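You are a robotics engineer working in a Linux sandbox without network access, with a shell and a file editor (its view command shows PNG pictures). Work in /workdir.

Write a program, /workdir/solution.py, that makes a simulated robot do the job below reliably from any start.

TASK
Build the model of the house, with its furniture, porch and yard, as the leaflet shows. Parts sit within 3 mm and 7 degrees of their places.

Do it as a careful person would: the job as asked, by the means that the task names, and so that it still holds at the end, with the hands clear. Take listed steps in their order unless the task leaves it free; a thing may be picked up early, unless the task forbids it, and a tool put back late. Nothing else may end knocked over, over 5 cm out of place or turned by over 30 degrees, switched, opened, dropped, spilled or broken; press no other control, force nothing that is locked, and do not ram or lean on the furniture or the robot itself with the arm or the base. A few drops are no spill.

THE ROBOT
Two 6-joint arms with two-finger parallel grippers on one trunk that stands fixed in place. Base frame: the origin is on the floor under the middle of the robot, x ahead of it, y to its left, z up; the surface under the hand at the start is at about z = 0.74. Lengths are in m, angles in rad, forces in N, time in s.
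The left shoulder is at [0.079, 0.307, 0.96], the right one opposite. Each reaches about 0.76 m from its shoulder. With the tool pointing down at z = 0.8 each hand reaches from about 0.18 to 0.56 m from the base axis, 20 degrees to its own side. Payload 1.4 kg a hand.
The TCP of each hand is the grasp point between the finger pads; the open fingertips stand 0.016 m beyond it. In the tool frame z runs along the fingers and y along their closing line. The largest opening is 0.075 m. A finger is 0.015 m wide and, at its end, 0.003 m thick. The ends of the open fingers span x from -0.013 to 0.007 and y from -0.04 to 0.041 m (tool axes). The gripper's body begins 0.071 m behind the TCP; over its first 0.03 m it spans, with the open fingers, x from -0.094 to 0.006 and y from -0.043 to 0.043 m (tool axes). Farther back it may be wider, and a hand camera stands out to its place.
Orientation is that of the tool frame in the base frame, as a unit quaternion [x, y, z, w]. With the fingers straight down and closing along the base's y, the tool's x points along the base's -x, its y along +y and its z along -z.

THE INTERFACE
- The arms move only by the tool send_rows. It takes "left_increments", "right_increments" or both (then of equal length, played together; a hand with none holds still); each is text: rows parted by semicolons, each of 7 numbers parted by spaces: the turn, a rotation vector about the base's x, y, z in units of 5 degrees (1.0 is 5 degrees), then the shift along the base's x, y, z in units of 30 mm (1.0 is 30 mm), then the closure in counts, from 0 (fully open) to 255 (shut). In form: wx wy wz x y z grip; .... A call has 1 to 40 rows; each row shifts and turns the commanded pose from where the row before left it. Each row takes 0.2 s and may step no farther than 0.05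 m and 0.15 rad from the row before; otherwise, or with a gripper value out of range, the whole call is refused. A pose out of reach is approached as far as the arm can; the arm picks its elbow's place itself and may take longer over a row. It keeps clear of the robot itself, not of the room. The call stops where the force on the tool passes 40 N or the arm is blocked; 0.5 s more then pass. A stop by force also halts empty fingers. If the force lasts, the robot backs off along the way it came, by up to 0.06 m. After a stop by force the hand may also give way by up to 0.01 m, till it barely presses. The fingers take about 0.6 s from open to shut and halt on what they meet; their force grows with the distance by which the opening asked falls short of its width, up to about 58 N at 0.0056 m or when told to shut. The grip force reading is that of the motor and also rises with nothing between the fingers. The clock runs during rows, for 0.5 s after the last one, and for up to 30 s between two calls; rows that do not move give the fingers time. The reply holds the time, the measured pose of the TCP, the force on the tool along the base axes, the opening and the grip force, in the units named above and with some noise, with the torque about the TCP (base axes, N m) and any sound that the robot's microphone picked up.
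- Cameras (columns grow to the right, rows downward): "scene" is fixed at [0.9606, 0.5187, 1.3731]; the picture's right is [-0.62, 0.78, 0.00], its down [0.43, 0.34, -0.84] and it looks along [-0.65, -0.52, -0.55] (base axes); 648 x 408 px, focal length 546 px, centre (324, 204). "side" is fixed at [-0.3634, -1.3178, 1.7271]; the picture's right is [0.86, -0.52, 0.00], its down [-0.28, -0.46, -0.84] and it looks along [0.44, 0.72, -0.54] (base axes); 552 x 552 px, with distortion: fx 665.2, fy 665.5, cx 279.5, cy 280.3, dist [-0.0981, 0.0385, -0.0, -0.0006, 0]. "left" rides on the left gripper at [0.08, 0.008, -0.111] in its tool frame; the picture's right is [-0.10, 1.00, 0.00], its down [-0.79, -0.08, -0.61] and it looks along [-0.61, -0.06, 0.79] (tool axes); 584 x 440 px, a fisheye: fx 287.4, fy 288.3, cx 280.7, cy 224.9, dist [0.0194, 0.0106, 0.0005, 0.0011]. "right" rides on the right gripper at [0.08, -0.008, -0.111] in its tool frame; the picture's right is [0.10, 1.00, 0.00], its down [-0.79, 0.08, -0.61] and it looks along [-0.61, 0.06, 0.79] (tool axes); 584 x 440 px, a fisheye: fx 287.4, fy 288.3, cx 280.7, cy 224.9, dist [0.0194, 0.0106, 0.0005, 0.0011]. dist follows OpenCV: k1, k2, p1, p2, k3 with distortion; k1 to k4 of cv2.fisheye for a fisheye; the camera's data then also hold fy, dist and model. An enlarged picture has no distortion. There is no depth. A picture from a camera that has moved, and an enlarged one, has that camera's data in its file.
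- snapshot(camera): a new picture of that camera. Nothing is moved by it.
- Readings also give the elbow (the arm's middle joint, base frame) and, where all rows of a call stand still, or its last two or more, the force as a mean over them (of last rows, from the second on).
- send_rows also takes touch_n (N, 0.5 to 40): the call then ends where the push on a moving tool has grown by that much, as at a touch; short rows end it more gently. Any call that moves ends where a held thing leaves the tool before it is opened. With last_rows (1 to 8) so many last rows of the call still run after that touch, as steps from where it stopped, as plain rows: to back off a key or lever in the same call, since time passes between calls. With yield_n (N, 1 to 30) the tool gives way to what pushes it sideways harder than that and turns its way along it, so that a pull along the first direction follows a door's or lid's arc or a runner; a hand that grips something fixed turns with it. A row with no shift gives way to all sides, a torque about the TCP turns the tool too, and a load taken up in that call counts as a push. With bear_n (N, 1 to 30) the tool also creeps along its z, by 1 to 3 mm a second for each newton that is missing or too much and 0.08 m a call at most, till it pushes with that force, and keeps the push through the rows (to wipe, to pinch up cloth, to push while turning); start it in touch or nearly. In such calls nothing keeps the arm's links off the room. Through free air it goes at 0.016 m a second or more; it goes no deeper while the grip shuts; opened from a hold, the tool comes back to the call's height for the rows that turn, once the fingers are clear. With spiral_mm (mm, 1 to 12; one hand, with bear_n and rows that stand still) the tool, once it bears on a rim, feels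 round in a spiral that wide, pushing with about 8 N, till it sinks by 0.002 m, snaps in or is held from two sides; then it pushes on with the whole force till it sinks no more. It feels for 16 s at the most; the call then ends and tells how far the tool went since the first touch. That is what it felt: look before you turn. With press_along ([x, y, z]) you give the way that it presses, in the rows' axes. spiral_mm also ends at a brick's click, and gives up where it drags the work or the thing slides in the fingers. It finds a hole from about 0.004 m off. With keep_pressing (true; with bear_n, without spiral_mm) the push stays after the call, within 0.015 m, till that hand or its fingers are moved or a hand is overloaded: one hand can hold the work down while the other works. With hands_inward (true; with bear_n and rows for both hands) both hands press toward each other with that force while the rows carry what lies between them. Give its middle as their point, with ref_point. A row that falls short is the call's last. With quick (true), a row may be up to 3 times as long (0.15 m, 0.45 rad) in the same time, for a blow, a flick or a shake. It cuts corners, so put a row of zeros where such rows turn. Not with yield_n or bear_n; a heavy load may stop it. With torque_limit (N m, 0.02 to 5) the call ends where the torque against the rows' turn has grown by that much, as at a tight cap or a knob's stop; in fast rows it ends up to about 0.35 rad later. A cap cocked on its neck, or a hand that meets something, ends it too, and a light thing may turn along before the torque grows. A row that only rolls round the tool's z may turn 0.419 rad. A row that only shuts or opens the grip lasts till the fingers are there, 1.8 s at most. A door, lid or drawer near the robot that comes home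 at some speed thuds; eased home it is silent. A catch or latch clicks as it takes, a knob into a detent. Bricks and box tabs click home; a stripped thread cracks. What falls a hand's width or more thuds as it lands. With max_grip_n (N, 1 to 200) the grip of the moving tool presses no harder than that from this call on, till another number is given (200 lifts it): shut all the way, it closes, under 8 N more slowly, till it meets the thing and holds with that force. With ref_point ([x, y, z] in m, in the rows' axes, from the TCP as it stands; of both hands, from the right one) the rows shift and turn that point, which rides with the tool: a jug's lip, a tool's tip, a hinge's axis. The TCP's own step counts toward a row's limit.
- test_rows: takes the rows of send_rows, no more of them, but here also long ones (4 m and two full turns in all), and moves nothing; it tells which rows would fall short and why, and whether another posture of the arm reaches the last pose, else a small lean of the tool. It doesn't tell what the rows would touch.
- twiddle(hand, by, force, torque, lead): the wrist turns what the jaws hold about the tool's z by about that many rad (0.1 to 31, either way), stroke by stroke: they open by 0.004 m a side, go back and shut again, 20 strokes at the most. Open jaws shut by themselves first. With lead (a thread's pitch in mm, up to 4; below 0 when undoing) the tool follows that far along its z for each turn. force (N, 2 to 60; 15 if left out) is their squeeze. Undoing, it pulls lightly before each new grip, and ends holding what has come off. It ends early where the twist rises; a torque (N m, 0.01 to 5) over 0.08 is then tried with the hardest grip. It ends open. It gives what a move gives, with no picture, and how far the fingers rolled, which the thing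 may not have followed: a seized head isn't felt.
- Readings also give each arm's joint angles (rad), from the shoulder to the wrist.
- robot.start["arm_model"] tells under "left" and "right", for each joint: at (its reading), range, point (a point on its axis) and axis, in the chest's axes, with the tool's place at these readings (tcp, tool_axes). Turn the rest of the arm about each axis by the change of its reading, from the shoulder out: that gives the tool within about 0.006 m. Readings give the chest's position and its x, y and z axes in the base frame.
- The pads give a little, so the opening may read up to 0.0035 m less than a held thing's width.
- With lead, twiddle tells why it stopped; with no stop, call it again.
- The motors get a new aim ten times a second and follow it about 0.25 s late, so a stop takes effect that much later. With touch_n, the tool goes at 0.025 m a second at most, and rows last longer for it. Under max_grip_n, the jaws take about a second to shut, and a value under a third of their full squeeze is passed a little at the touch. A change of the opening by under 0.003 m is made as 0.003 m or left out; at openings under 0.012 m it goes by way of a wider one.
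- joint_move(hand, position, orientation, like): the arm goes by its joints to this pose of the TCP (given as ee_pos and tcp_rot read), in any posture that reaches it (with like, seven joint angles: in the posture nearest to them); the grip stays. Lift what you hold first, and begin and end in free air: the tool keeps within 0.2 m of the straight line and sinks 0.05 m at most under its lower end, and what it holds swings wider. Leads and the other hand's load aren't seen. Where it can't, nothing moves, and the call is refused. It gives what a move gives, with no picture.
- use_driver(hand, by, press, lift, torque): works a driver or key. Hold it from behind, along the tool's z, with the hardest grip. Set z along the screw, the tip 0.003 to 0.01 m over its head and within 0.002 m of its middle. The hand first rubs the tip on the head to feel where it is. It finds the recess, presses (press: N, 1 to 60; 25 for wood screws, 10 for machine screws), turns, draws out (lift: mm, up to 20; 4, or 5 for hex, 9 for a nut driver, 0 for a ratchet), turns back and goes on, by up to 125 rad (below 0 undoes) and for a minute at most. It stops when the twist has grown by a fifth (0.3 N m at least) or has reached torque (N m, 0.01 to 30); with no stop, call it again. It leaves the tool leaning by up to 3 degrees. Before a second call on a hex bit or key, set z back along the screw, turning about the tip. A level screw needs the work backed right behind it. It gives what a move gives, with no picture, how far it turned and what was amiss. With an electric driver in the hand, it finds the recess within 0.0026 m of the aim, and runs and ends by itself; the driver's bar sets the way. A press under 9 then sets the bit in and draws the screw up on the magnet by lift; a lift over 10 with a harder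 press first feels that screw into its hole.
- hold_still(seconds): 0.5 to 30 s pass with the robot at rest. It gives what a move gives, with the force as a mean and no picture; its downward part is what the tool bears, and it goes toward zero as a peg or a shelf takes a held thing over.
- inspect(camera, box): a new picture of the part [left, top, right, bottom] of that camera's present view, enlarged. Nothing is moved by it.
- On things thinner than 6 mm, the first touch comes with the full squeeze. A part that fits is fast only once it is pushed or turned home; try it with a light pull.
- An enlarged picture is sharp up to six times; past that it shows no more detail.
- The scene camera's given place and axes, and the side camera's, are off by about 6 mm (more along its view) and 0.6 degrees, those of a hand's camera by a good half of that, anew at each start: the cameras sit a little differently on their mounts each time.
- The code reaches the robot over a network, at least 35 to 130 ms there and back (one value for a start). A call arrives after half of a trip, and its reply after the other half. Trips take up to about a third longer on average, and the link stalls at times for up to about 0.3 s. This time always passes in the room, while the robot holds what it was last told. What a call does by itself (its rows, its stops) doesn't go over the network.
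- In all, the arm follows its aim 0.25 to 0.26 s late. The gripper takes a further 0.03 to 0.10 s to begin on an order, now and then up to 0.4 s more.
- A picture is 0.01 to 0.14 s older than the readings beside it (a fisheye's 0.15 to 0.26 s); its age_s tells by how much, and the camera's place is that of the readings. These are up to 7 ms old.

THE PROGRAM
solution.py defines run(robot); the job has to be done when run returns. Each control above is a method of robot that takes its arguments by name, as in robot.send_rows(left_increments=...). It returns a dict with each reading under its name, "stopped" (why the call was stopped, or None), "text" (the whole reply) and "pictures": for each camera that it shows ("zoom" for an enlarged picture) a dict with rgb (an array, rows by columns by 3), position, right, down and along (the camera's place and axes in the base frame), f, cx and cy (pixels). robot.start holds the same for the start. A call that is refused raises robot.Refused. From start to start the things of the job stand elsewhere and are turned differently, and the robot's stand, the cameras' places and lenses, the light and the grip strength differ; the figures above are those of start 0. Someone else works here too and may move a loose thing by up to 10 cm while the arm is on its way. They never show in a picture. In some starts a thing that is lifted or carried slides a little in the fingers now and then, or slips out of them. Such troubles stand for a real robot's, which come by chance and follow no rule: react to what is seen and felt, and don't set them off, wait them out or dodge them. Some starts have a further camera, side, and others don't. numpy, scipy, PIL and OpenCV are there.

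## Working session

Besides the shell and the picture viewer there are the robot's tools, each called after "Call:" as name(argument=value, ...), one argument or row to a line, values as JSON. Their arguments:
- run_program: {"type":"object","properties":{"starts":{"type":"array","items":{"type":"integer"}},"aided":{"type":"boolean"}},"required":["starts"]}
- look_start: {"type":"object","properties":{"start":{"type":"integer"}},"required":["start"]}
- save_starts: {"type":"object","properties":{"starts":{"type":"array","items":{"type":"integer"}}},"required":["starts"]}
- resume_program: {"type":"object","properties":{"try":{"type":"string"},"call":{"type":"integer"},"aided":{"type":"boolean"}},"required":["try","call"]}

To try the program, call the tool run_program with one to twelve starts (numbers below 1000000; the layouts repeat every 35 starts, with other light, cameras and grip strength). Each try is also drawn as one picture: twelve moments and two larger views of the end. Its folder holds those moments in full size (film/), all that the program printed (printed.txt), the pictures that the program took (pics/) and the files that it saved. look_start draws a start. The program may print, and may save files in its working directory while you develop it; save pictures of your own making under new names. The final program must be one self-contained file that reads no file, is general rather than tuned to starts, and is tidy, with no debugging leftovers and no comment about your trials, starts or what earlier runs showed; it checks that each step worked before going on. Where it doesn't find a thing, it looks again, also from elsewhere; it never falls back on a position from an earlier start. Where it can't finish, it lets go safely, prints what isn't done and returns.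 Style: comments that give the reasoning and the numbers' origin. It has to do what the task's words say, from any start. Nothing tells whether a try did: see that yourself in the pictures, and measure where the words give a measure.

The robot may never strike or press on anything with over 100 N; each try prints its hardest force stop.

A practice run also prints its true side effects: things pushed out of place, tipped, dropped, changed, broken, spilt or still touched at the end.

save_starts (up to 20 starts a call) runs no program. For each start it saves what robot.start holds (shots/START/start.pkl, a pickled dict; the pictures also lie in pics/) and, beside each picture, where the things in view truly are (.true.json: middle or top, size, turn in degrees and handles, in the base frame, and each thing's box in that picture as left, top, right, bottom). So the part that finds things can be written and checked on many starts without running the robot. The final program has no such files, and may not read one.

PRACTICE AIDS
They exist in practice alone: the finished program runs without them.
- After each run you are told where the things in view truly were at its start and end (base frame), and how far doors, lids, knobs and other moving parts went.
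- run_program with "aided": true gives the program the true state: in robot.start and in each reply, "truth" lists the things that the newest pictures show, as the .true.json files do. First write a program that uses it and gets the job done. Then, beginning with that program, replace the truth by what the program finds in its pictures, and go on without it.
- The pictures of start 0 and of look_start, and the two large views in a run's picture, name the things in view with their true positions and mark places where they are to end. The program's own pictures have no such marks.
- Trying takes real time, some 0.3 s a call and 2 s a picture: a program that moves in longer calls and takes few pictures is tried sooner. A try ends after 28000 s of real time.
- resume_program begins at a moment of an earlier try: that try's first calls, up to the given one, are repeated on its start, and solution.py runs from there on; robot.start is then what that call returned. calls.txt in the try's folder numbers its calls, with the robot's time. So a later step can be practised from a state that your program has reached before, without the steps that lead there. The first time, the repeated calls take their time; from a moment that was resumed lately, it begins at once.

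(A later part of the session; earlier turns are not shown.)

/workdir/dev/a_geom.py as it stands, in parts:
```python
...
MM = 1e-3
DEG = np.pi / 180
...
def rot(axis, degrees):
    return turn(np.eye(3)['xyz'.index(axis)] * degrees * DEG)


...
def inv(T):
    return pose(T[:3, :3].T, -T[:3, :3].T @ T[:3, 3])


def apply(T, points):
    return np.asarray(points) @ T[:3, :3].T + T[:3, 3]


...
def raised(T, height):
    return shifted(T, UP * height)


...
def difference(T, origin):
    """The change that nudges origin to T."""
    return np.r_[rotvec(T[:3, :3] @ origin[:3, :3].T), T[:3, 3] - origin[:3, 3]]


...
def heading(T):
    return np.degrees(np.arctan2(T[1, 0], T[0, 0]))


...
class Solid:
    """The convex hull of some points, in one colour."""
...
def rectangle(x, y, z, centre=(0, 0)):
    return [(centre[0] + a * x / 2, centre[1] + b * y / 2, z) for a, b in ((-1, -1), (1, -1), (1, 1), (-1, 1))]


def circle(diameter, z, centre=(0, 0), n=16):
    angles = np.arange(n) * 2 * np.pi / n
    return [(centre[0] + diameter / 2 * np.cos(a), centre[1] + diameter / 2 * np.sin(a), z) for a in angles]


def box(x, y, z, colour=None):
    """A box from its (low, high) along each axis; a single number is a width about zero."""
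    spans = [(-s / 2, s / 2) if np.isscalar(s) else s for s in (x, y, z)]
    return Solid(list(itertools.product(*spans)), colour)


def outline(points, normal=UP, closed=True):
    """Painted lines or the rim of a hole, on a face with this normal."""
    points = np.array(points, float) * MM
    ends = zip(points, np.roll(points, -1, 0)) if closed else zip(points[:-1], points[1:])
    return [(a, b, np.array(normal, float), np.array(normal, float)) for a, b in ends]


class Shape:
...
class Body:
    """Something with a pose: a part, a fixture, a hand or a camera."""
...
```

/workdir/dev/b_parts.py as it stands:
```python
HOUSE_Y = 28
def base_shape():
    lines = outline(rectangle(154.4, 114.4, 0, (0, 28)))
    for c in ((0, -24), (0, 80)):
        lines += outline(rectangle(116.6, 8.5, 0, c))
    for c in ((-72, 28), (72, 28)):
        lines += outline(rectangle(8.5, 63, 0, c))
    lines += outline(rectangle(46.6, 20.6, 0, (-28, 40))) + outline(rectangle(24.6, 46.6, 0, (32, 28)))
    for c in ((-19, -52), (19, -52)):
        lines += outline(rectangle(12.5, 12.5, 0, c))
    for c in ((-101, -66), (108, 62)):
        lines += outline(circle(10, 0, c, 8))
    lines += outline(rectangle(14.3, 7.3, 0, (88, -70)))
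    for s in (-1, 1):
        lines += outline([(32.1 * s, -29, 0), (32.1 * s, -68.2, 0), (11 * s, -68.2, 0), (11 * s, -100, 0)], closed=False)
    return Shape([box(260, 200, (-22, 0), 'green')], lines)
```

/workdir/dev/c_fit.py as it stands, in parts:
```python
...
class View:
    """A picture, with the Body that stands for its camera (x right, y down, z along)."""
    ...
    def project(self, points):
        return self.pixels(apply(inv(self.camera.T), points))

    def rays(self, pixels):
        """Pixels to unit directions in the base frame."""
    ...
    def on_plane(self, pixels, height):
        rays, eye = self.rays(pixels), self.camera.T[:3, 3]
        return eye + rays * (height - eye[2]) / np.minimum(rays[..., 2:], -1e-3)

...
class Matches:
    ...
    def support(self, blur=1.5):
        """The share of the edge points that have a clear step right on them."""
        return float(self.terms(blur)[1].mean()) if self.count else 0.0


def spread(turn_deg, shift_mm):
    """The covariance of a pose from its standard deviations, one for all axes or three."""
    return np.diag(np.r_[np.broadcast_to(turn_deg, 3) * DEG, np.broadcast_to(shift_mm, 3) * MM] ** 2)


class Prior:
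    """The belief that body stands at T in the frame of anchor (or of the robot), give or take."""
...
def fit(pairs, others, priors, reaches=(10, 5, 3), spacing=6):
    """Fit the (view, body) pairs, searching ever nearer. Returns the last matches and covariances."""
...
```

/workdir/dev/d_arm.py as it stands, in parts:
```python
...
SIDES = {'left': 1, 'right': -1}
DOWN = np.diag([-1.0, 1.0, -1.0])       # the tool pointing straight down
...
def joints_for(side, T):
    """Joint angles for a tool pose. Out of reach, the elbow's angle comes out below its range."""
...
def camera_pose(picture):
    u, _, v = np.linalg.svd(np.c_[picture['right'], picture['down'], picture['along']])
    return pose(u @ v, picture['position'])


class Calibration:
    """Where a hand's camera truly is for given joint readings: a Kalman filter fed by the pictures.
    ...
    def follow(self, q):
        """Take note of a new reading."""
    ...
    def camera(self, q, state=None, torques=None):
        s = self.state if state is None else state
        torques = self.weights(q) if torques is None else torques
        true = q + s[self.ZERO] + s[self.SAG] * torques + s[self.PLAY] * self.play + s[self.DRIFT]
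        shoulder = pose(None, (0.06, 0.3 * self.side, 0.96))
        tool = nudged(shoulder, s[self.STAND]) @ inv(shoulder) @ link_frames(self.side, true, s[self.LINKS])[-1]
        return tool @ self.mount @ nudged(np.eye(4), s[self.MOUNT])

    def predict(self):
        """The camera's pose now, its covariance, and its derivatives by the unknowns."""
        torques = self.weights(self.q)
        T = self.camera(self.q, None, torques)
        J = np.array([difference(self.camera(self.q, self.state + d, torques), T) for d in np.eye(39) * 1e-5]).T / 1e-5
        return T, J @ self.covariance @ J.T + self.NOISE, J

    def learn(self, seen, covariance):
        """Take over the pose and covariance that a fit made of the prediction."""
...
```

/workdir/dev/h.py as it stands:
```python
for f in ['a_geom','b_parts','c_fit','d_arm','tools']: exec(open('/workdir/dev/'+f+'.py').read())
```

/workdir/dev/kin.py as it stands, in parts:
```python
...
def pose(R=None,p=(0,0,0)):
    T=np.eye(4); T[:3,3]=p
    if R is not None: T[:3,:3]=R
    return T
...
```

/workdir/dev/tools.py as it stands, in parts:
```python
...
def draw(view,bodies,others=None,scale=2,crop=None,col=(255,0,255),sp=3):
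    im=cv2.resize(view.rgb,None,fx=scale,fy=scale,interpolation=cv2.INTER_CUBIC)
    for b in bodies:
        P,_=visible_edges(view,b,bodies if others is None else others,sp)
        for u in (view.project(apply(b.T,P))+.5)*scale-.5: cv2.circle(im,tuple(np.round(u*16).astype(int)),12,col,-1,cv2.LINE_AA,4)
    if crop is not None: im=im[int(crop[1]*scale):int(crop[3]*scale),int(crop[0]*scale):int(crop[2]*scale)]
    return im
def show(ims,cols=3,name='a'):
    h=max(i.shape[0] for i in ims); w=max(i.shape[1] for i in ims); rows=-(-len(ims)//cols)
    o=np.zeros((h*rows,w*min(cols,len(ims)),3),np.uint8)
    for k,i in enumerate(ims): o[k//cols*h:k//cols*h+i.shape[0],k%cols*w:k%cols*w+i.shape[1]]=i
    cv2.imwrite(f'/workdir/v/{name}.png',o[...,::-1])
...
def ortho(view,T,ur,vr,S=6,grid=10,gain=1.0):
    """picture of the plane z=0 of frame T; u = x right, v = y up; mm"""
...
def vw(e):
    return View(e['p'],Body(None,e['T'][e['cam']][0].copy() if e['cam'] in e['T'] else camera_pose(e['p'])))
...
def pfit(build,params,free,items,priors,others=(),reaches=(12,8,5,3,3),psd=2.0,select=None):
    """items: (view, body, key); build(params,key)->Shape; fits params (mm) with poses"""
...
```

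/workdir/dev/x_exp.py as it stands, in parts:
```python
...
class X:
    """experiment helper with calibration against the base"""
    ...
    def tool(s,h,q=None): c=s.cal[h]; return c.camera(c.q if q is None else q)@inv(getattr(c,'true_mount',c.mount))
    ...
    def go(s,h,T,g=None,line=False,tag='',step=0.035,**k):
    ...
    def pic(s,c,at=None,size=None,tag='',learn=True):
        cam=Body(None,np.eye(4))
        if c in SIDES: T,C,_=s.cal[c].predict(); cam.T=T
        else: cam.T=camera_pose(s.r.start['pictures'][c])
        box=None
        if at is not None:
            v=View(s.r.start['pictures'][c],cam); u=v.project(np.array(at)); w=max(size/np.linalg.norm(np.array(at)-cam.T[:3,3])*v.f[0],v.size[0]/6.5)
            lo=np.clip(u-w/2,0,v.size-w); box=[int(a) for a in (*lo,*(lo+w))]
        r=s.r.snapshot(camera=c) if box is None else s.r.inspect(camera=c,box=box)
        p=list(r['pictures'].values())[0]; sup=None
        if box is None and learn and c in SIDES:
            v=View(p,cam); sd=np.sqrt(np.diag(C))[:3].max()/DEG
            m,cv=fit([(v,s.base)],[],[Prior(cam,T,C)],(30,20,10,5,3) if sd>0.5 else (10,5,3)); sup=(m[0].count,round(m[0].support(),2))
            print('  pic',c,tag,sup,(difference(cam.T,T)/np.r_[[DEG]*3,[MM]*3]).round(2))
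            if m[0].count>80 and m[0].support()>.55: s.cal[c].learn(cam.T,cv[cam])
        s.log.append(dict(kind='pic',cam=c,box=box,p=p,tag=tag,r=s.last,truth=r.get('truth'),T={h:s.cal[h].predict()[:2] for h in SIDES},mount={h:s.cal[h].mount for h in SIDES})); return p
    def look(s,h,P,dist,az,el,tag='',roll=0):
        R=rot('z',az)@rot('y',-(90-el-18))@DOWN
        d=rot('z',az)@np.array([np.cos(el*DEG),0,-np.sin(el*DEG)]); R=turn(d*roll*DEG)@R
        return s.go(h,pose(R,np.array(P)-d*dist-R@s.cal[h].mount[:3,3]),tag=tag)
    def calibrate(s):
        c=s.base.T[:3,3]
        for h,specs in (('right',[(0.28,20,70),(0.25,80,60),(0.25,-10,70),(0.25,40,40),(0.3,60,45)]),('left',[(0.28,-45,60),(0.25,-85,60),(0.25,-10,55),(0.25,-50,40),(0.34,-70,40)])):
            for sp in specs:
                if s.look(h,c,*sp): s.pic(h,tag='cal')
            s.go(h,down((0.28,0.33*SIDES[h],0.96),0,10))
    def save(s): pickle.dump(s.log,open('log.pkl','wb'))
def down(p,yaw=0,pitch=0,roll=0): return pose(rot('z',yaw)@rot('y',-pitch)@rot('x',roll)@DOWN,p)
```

View /workdir/v/a.png

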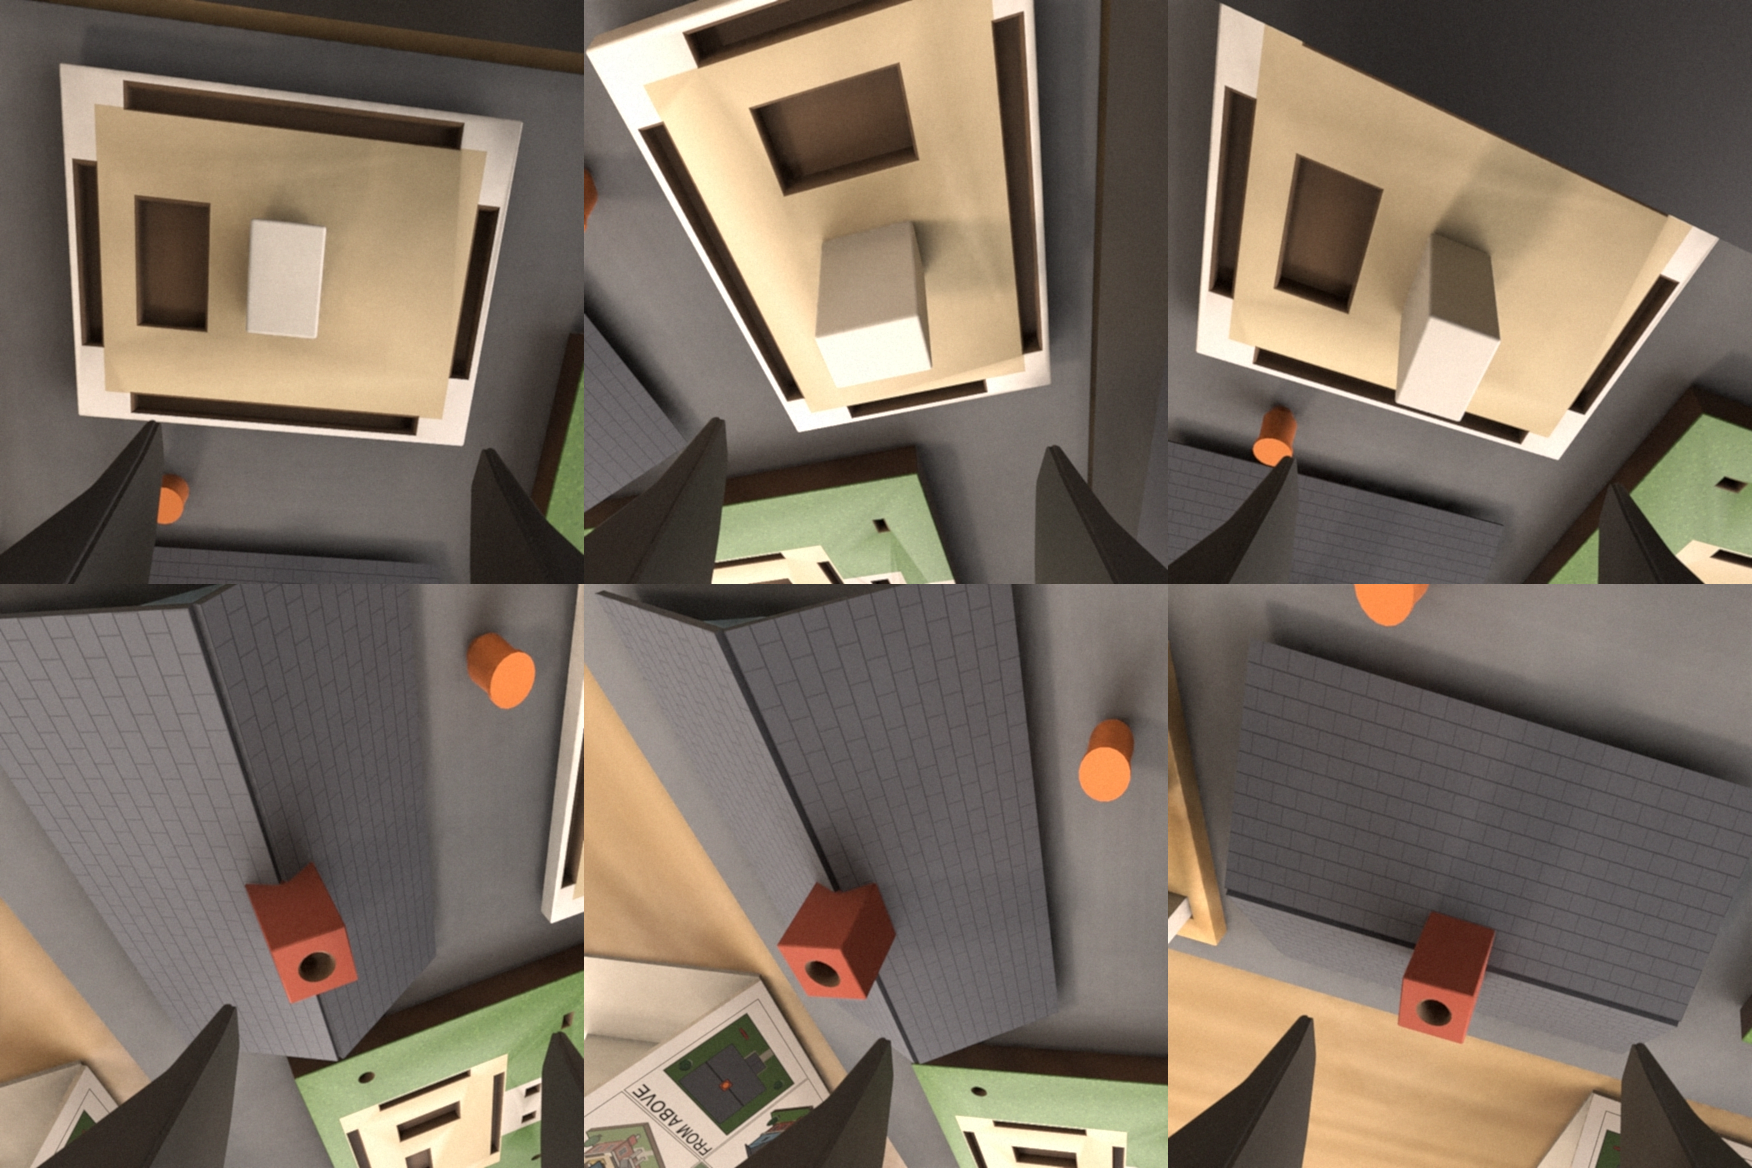

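View /workdir/v/b.png

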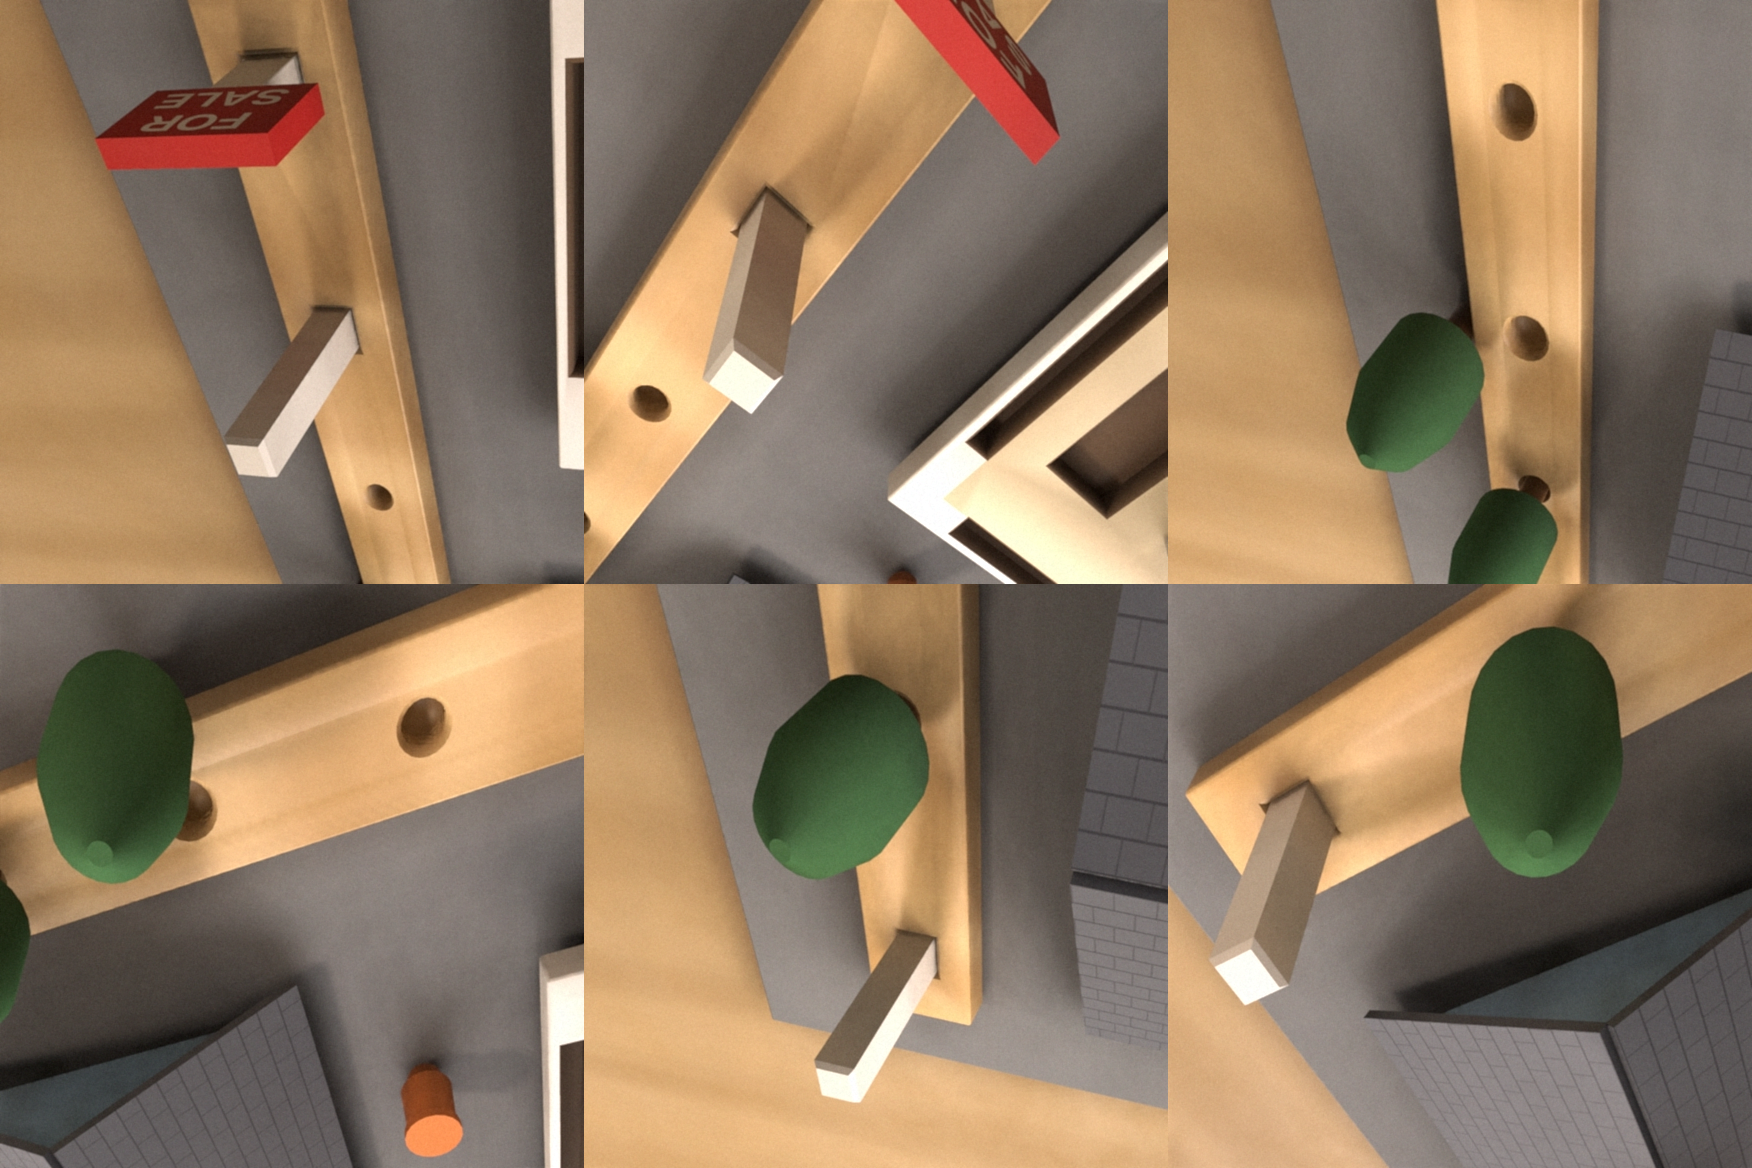

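```bash
cd /workdir/dev; cat > t9.py <<'E'
exec(open('h.py').read())
L=pickle.load(open(glob.glob('/workdir/runs/007_*/log.pkl')[0],'rb'))
st=pickle.load(open('/workdir/shots/1/start.pkl','rb'))
base=Body(base_shape(),pose(rot('z',-90),(0.345,-0.05,0.771)))
def rd(r,h): return pose(Rotation.from_quat(r[h+'_tcp_rot']).as_matrix(),r[h+'_ee_pos'])
cal={h:Calibration(SIDES[h],inv(rd(st,h))@camera_pose(st['pictures'][h])) for h in SIDES}
E=[]
for e in L:
    for h in SIDES: cal[h].follow(joints_for(SIDES[h],rd(e['r'],h)))
    if e['kind']!='pic': continue
    h=e['cam']
    if e['box'] is None and e['tag'] not in ('own','grip'):
        T,C,_=cal[h].predict(); cam=Body(None,T.copy()); v=View(e['p'],cam); sd=np.sqrt(np.diag(C))[:3].max()/DEG
        m,cv=fit([(v,base)],[],[Prior(cam,T,C)],(30,20,10,5,3) if sd>0.5 else (10,5,3))
        ok=m[0].count>80 and m[0].support()>.5
        if ok: cal[h].learn(cam.T,cv[cam])
        print(e['tag'],m[0].count,round(m[0].support(),2),d6(difference(cam.T,T))) if e['tag'] in('base','floor','roof') else 0
    e['T']={k:cal[k].predict()[:2] for k in SIDES}; e['mount']={k:cal[k].mount for k in SIDES}; E.append(e)
pickle.dump(E,open('e7.pkl','wb'))
T=pose(None,(0.235,-0.30,0.765))
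show([ortho(vw(E[i]),pose(None,(0.235,-0.30,z)),(-80,80),(-100,100),3,20) for i,z in ((5,0.761),(7,0.761),(9,0.761))])
E
python3 t9.py
```

```text
base 373 0.83 [-2.01  3.45  0.   10.64 -4.56  1.15]
base 695 0.8 [-0.39 -0.1   0.37 -2.33  2.89  0.33]
base 742 0.82 [-0.02 -0.13  0.22  0.63  0.83  0.31]
base 770 0.82 [-0.1  -0.05  0.29  2.   -0.33 -1.  ]
floor 454 0.7 [ 0.32 -0.41 -0.16  3.69 -1.11  0.47]
floor 454 0.74 [-0.   -0.11  0.07 -0.25 -0.29  0.43]
floor 454 0.66 [-0.05  0.14  0.03 -0.51 -0.17  0.65]
roof 418 0.77 [ 0.03 -0.36 -0.14  0.21 -1.42  0.21]
roof 418 0.77 [ 0.    0.03  0.06 -0.53  0.14  0.01]
roof 258 0.84 [ 0.18 -0.01 -0.06 -0.54 -0.19  0.4 ]
roof 418 0.79 [ 0.19 -0.02 -0.03 -0.93  0.19  0.1 ]
base 373 0.84 [3.27 3.26 1.72 4.85 9.63 0.45]
base 385 0.8 [ 0.22  0.11 -0.08 -2.08 -0.09  0.3 ]
base 775 0.83 [ 0.11  0.31 -0.08  1.4   0.13 -0.89]
base 826 0.84 [ 0.02  0.2  -0.29  1.06 -0.18  0.64]
```

View /workdir/v/a.png

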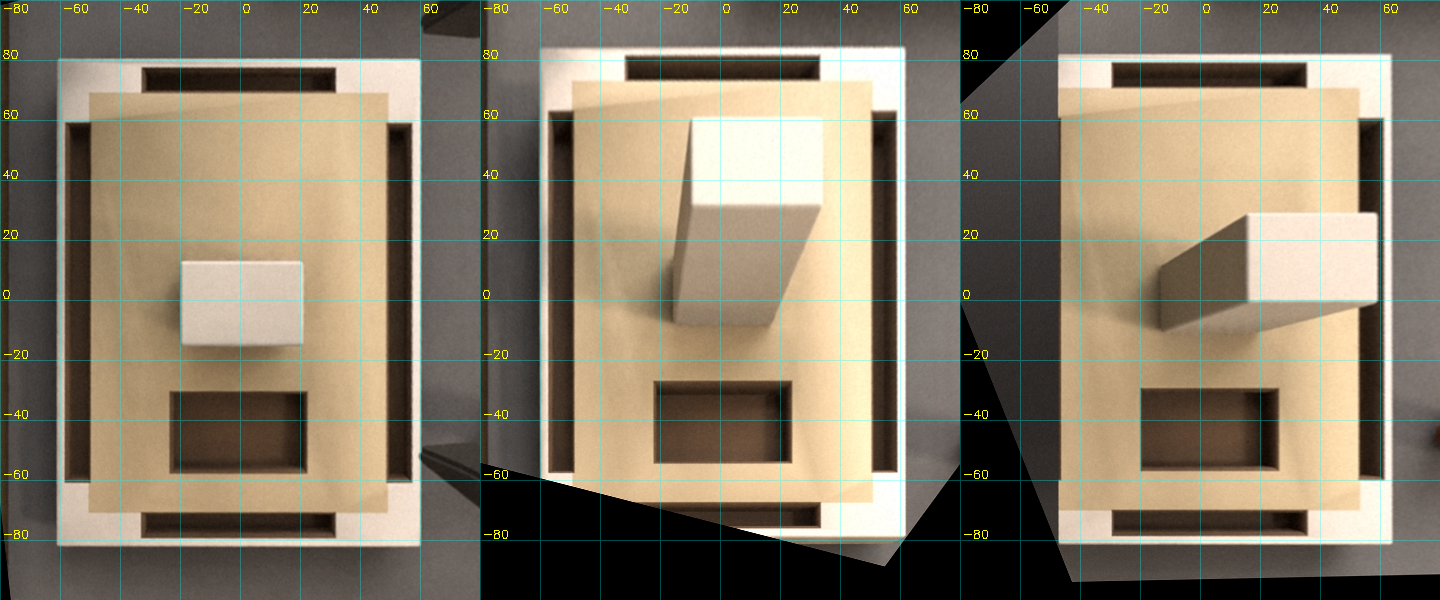

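```bash
cd /workdir/dev; cat > t10.py <<'E'
exec(open('h.py').read())
E=pickle.load(open('e7.pkl','rb'))
def setup(idx,body,key=0):
    items=[];pri=[]
    for i in idx:
        v=vw(E[i]); pri.append(Prior(v.camera,v.camera.T,spread(.15,.7))); items.append((v,body,key))
    return items,pri
def floor(p,k):
    lines=outline(rectangle(p['px'],p['py'],0))
    for s in (-1,1): lines+=outline(rectangle(116.6,8.5,0,(0,52*s)))+outline(rectangle(8.5,63,0,(72*s,0)))
    lines+=outline(rectangle(p['rx'],p['ry'],0,(p['rc'],p['rd'])))
    return Shape([box(p['L'],p['W'],(-p['H'],0)),box(p['bx'],p['by'],(0,p['bh']))],lines)
P=dict(L=158,W=118,H=12,bx=20,by=30,bh=50,rx=26.6,ry=44.6,rc=42,rd=0,px=138,py=98)
b=Body(None,pose(rot('z',-90),(0.235,-0.30,0.766)))
items,pri=setup((5,7,9),b); pri.append(Prior(b,b.T,spread((.1,.1,2),4)))
pfit(floor,P,list(P),items,pri,reaches=(30,20,12,8,5,3,3),psd=5); print(b.T[:3,3],heading(b.T))
ims=[draw(v,[b],scale=1) for v,_,_ in items]
def roof(p,k):
    sl=lambda s:Solid([(x,s*y,z) for x in (-p['L']/2,p['L']/2) for y,z in ((0,p['zr']),(0,p['zr']-3),(p['W']/2,p['ze']),(p['W']/2-1,p['ze']-2.5))])
    return Shape([sl(1),sl(-1),box(p['cx'],p['cy'],(30,p['zc']))],outline(circle(p['d'],p['zc'])))
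P=dict(L=170,W=130,zr=50,ze=10,cx=20,cy=20,zc=75,d=10)
b=Body(None,pose(rot('z',-90),(0.41,-0.31,0.749)))
items,pri=setup((11,13,15,17),b); b.shape=roof(P,0)
ims+=[draw(v,[b],scale=1) for v,_,_ in items[:3]]
show([cv2.resize(i,None,fx=.8,fy=.8) for i in ims])
E
python3 t10.py
```

```text
L=157.77(0.1) W=117.69(0.1) H=0.56(0.3) bx=21.43(0.1) by=31.41(0.1) bh=49.87(0.1) rx=26.42(0.1) ry=44.31(0.1) rc=42.05(0.0) rd=-0.10(0.1) px=135.89(0.1) py=96.01(0.1)
support [0.86, 0.85, 0.72]
[ 0.235 -0.301  0.768] -89.99869564246293
```

View /workdir/v/a.png

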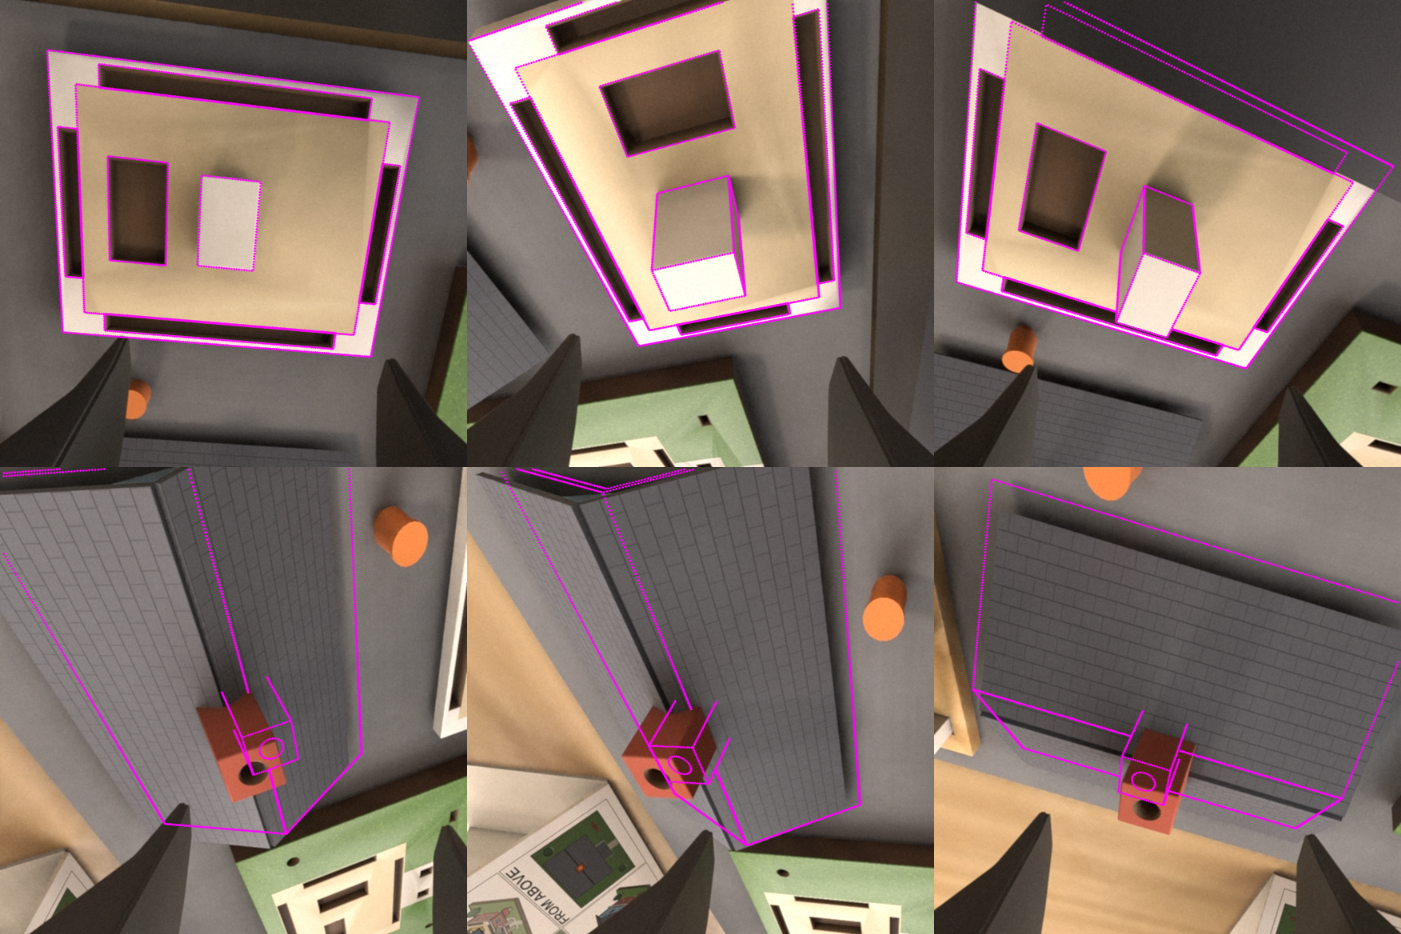

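```bash
cd /workdir/dev; cat >> tools.py <<'E'
def tri(obs):
    A=np.zeros((3,3)); b=np.zeros(3)
    for v,u in obs:
        r=v.rays(np.array(u,float)); M=np.eye(3)-np.outer(r,r); A+=M; b+=M@v.camera.T[:3,3]
    p=np.linalg.solve(A,b); return (p/MM).round(1),[round(float(np.linalg.norm(v.project(p)-u)),1) for v,u in obs]
E
cat > t11.py <<'E'
exec(open('h.py').read())
E=pickle.load(open('e7.pkl','rb')); V=lambda i:vw(E[i])
print('chimney',tri([(V(11),(317,383)),(V(13),(238,388)),(V(15),(265,428))]))
print('pot',tri([(V(11),(511,93)),(V(13),(521,189)),(V(27),(433,549))]))
print('col1',tri([(V(19),(252,460)),(V(21),(160,381))]))
print('col2',tri([(V(29),(254,503)),(V(31),(83,390))]))
print('tree loose',tri([(V(25),(197,461)),(V(27),(99,270))]))
print('tree2',tri([(V(29),(195,267)),(V(31),(370,260))]))
print('hole1',tri([(V(25),(347,111)),(V(27),(424,143)),(V(19),(379,497)),(V(21),(66,403))]))
print('sign',tri([(V(19),(277,165)),(V(21),(450,163))]))
print(V(25).on_plane(np.array((357.,338)),.765))
show([E[i]['p']['rgb'] for i in (37,39,41,45,47,49)])
show([cv2.resize((255*(E[i]['p']['rgb']/255)**.7).astype(np.uint8),None,fx=.7,fy=.7) for i in (53,55,57,59,61,63,65,67,69,71,73)],4,name='b')
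E
python3 t11.py
```

```text
chimney (array([ 420.2, -306.2,  829.1]), [1.9, 1.7, 0.0])
pot (array([ 326.5, -346.1,  775.4]), [0.8, 0.8, 0.4])
col1 (array([ 259.8, -442. ,  817.1]), [0.8, 1.0])
col2 (array([ 470.2, -441.8,  818.4]), [3.2, 4.2])
tree loose (array([ 368.3, -463. ,  817.2]), [0.1, 0.1])
tree2 (array([ 414.8, -442.4,  820.7]), [0.2, 0.2])
hole1 (array([ 314.7, -442.2,  761.9]), [1.3, 1.1, 0.3, 1.5])
sign (array([ 206.7, -424.5,  800.7]), [1.1, 1.2])
[ 0.363 -0.442  0.765]
```

View /workdir/v/a.png

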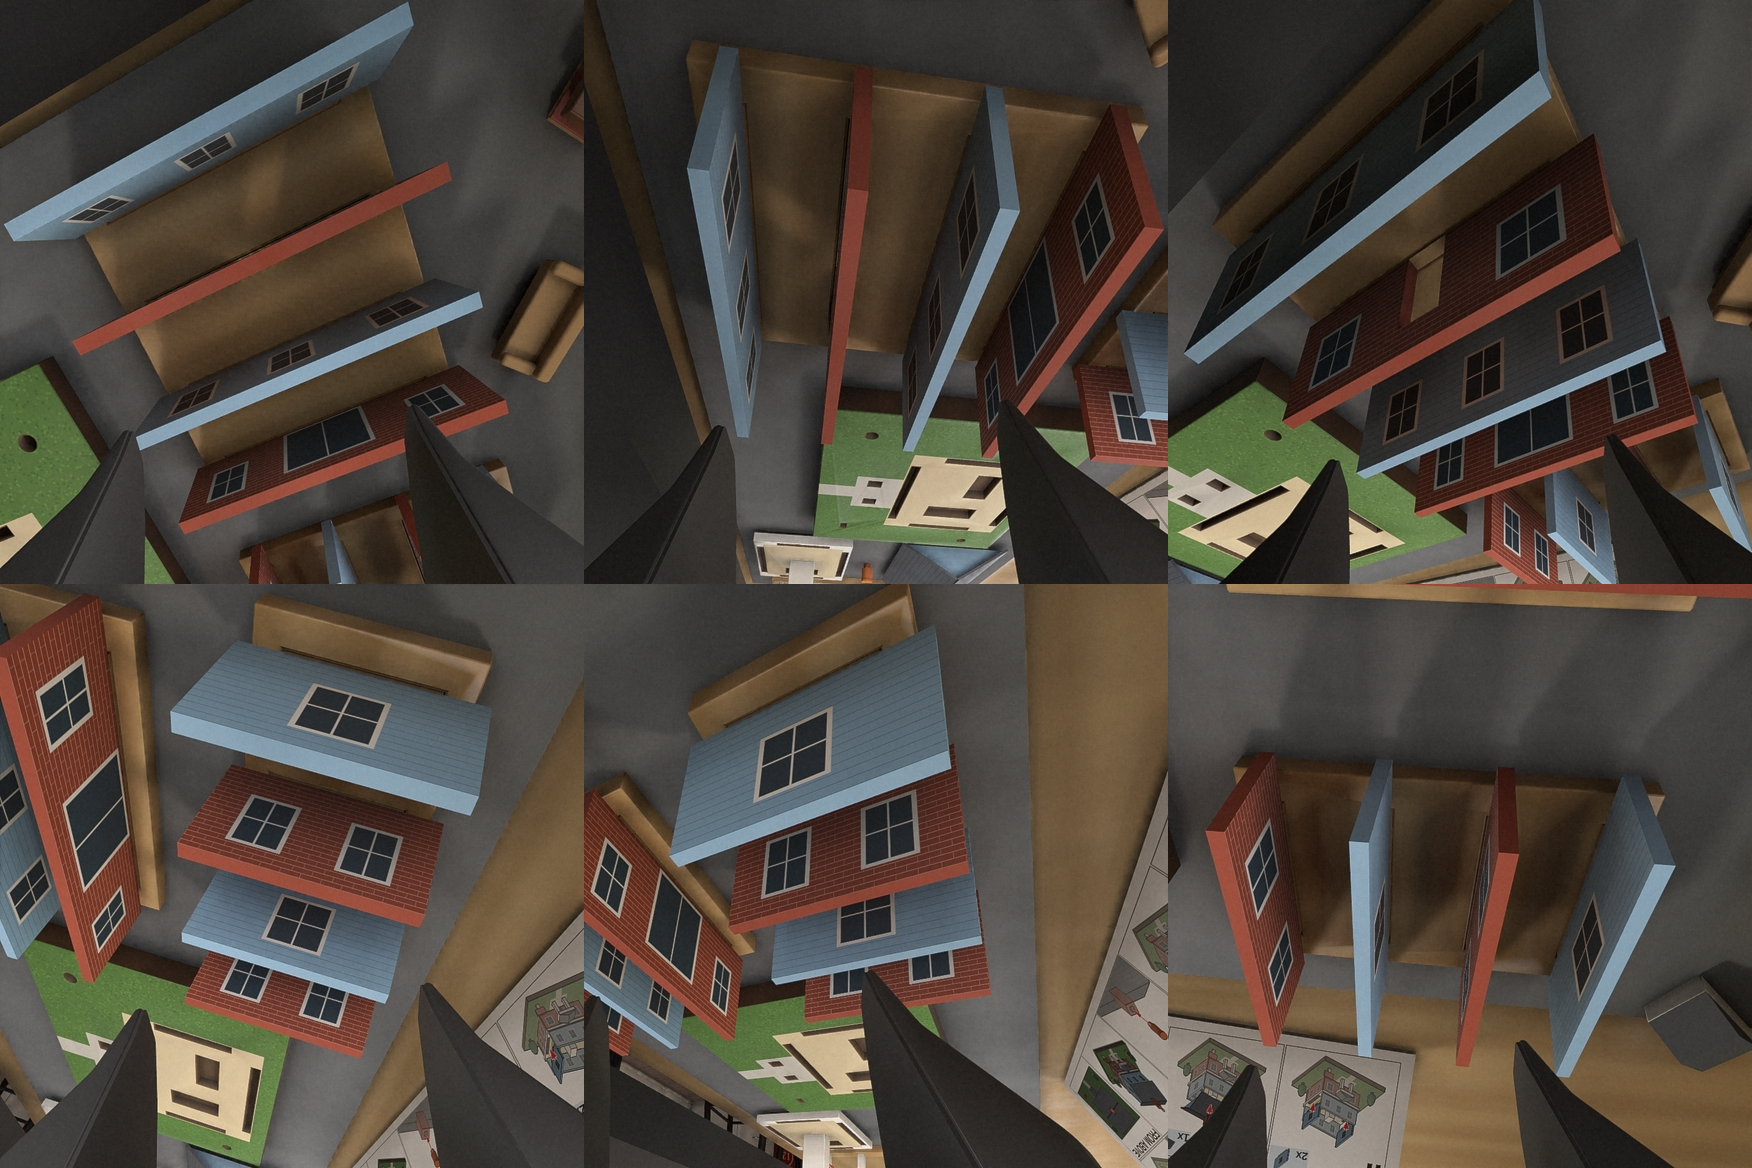

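View /workdir/v/b.png

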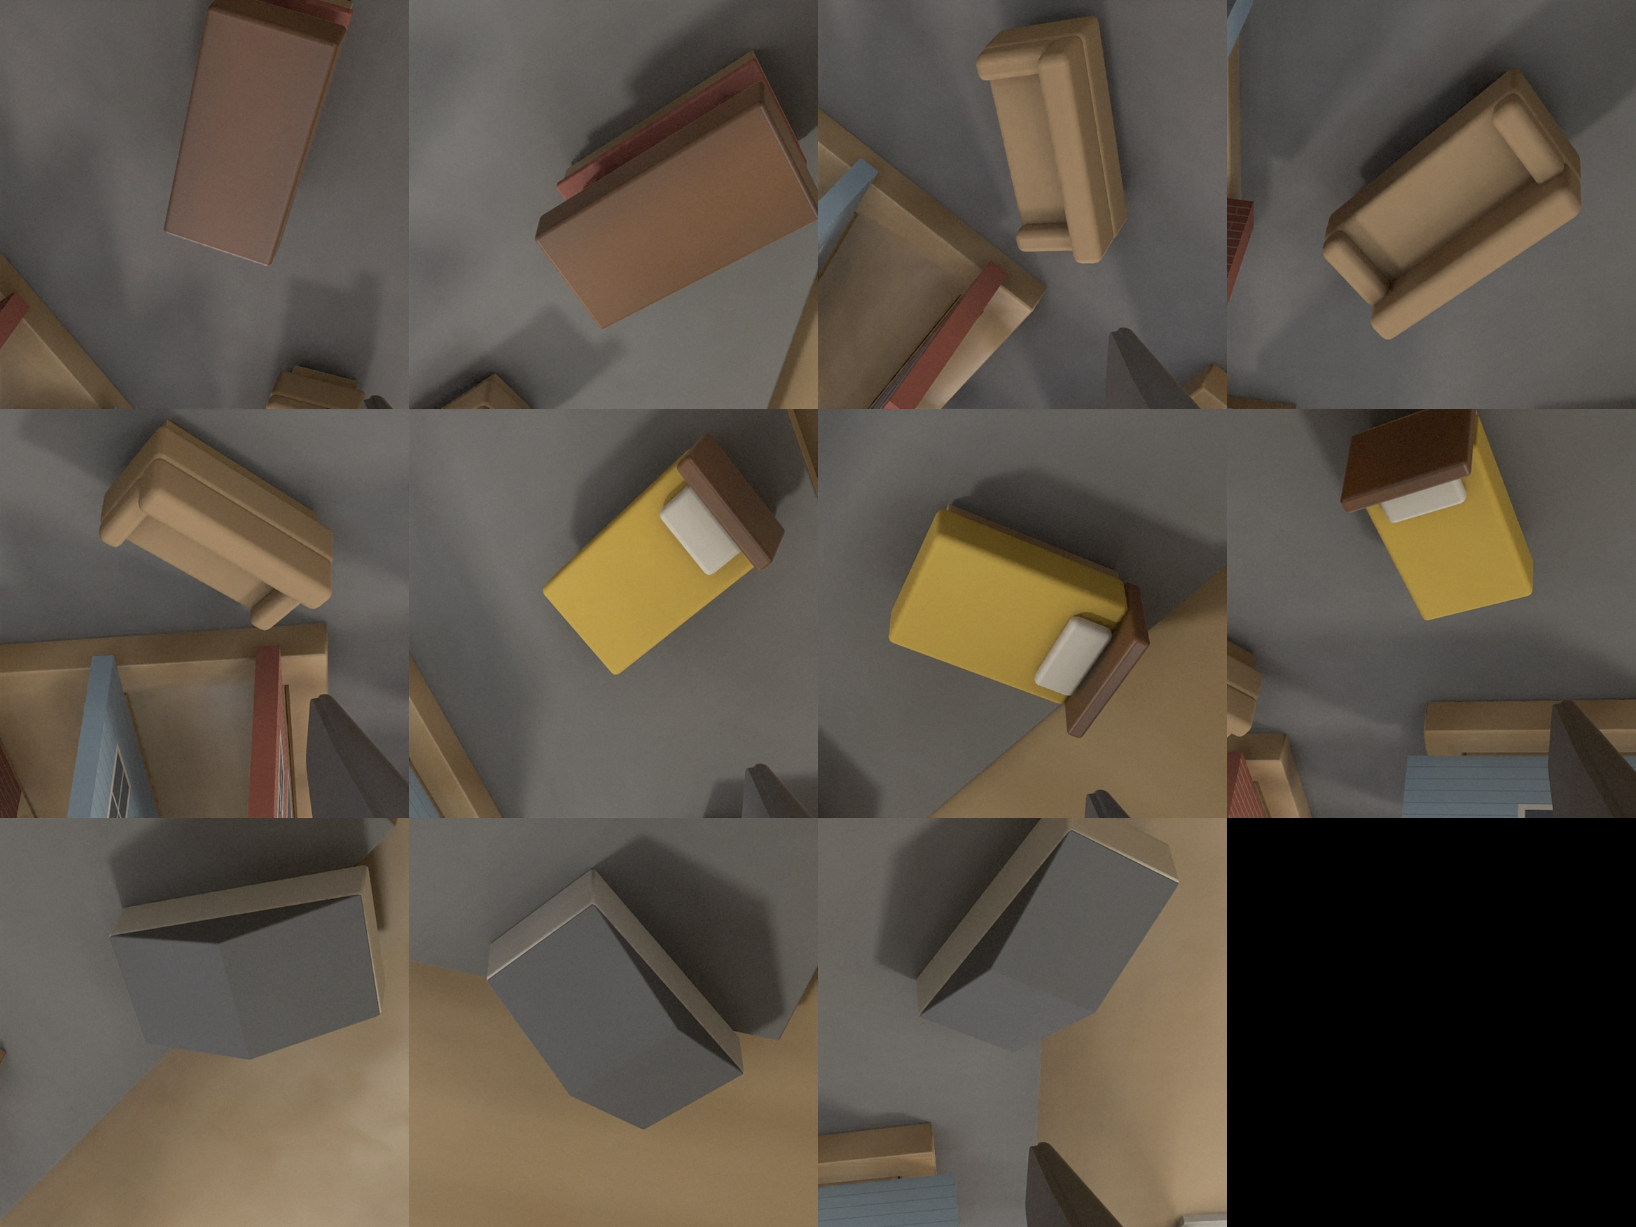

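```bash
cd /workdir/dev; cat >> b_parts.py <<'E'


# A finger's sections, measured with the other hand's camera: height above the TCP, front and back
# along the tool's x, and the outer face's distance from half the opening.
FINGER = ((-16, 5.5, -1.5, 1.3), (-14, 6.7, -3.9, 1.9), (-3, 6.8, -14.9, 3.9), (8, 6.8, -24.8, 5.4),
          (25, 6.9, -39.6, 11.5), (42, 7, -55.9, 19), (52, 7, -86.7, 22.4), (64, 7.1, -92, 26))


def finger_solids(opening):
    """The inner faces lean by 3 degrees, so the fingers pinch with their ends."""
    solids = []
    for side in (-1, 1):
        rings = [[(x, side * (opening / 2 + t), -h) for x in (front, back) for t in (-0.3 + 0.049 * h, outer)]
                 for h, front, back, outer in FINGER]
        solids += [Solid(a + b) for a, b in itertools.pairwise(rings)]
    return solids
E
python3 - <<'E'
s=open('/workdir/dev/x_exp.py').read()
s=s.replace("    def save(s)","""    def fingers(s,h):
        c=s.cal[h]; ref=Body(None,c.mount.copy()); pairs=[]
        s.go(h,down(s.base.T[:3,3]+(0,0.03*SIDES[h],0.10),-45*SIDES[h]))
        for g in (255,0):
            s.go(h,s.tool(h),g=g); s.go(h,s.tool(h)); p=s.pic(h,apply(s.tool(h),(0,0,0)),0.13,tag='ownz')
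            pairs.append((View(p,ref),Body(Shape(finger_solids(s.last[h+'_opening']/MM)[:5]+finger_solids(s.last[h+'_opening']/MM)[7:12]),np.eye(4))))
        m,cv=fit(pairs,[],[Prior(ref,ref.T,spread(.35,3.5))],(40,25,14,8,5,3))
        print('mount',h,(difference(ref.T,c.mount)/np.r_[[DEG]*3,[MM]*3]).round(2),[round(k.support(),2) for k in m]); c.true_mount=ref.T.copy()
        s.go(h,down((0.28,0.33*SIDES[h],0.96),0,10))
    def save(s)""").replace("mount={h:s.cal[h].mount for h in SIDES}","mount={h:getattr(s.cal[h],'true_mount',s.cal[h].mount) for h in SIDES}")
open('/workdir/dev/x_exp.py','w').write(s)
E
cat > e4.py <<'E'
def run(robot):
    x=X(robot,Body(base_shape(),pose(rot('z',-90),(0.345,-0.05,0.771))))
    x.calibrate(); x.fingers('right'); x.fingers('left')
    def show(h,name,p,yaw,op,size,low):
        o='left' if h=='right' else 'right'; sd=SIDES[h]
        G=down(p,yaw); g=int(255*(1-op/75))
        x.go(h,raised(G,0.96-p[2]),g=g); x.go(h,raised(G,0.07)); x.pic(h,tag=name+'_pre'); x.pic(h,p,size,tag=name+'_prez')
        x.go(h,raised(G,0.004),line=True,step=0.015); x.go(h,G,line=True,tag=name+' at')
        x.go(h,G,g=255,line=True,max_grip_n=25,tag=name+' shut')
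        x.go(h,raised(G,0.02),line=True,step=0.005,tag=name+' pull'); x.go(h,raised(G,0.94-p[2]),line=True)
        P=np.array((0.34,0.07*sd,0.93))
        x.go(h,down(P,-45*sd)); x.look(o,P-(0,0,low),0.27,88*sd,6)
        for k,T in enumerate([down(P,0),down(P,-90*sd),pose(rot('x',-55*sd)@rot('z',-60*sd)@DOWN,P+(0,0.02*sd,0.0)),pose(rot('x',-55*sd)@rot('z',-100*sd)@DOWN,P+(0,0.02*sd,0.0))]):
            if x.go(h,T) is None: continue
            c=apply(x.tool(h),(0,0,low))
            if k==0: x.pic(h,c,size*1.1,tag=name+'_own')
            x.pic(o,c,size,tag=name+'_%d'%k)
        x.go(o,down((0.28,-0.33*sd,0.96),0,10))
        x.go(h,raised(G,0.94-p[2])); x.go(h,raised(G,0.025),line=True); x.go(h,raised(G,0.001),line=True,step=0.004,tag=name+' back')
        x.go(h,raised(G,0.001),g=g,line=True); x.go(h,raised(G,0.96-p[2]),line=True); x.save()
    show('left','sofa',(0.326,0.317,0.776),-44,50,0.07,0.012)
    show('left','table',(0.239,0.363,0.776),40,50,0.07,0.012)
    show('left','bed',(0.409,0.365,0.774),-74,50,0.07,0.012)
    show('left','porch',(0.511,0.358,0.770),53,55,0.08,0.01)
    show('left','door',(0.245,0.2,0.815),-90,30,0.18,0.028)
    show('left','brick',(0.335,0.2,0.815),-90,30,0.18,0.028)
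    show('left','blue',(0.29,0.2,0.815),-90,30,0.18,0.028)
    show('left','sbrick',(0.44,0.135,0.815),0,30,0.13,0.028)
    show('left','sblue',(0.44,0.27,0.815),0,30,0.13,0.028)
    x.go('left',down((0.28,0.33,0.96),0,10))
    show('right','column',(0.26,-0.4415,0.808),0,35,0.09,0.024)
    show('right','tree',(0.415,-0.442,0.80),0,50,0.09,0.015)
    show('right','sign',(0.210,-0.4415,0.80),-90,30,0.08,0.022)
    show('right','pot',(0.3265,-0.346,0.778),0,40,0.05,0.016)
    show('right','floor',(0.235,-0.301,0.808),0,50,0.2,0.04)
    show('right','roof',(0.420,-0.306,0.825),0,50,0.22,0.05)
E
cat a_geom.py b_parts.py c_fit.py d_arm.py x_exp.py e4.py > ../solution.py
```

```text
(no output)
```

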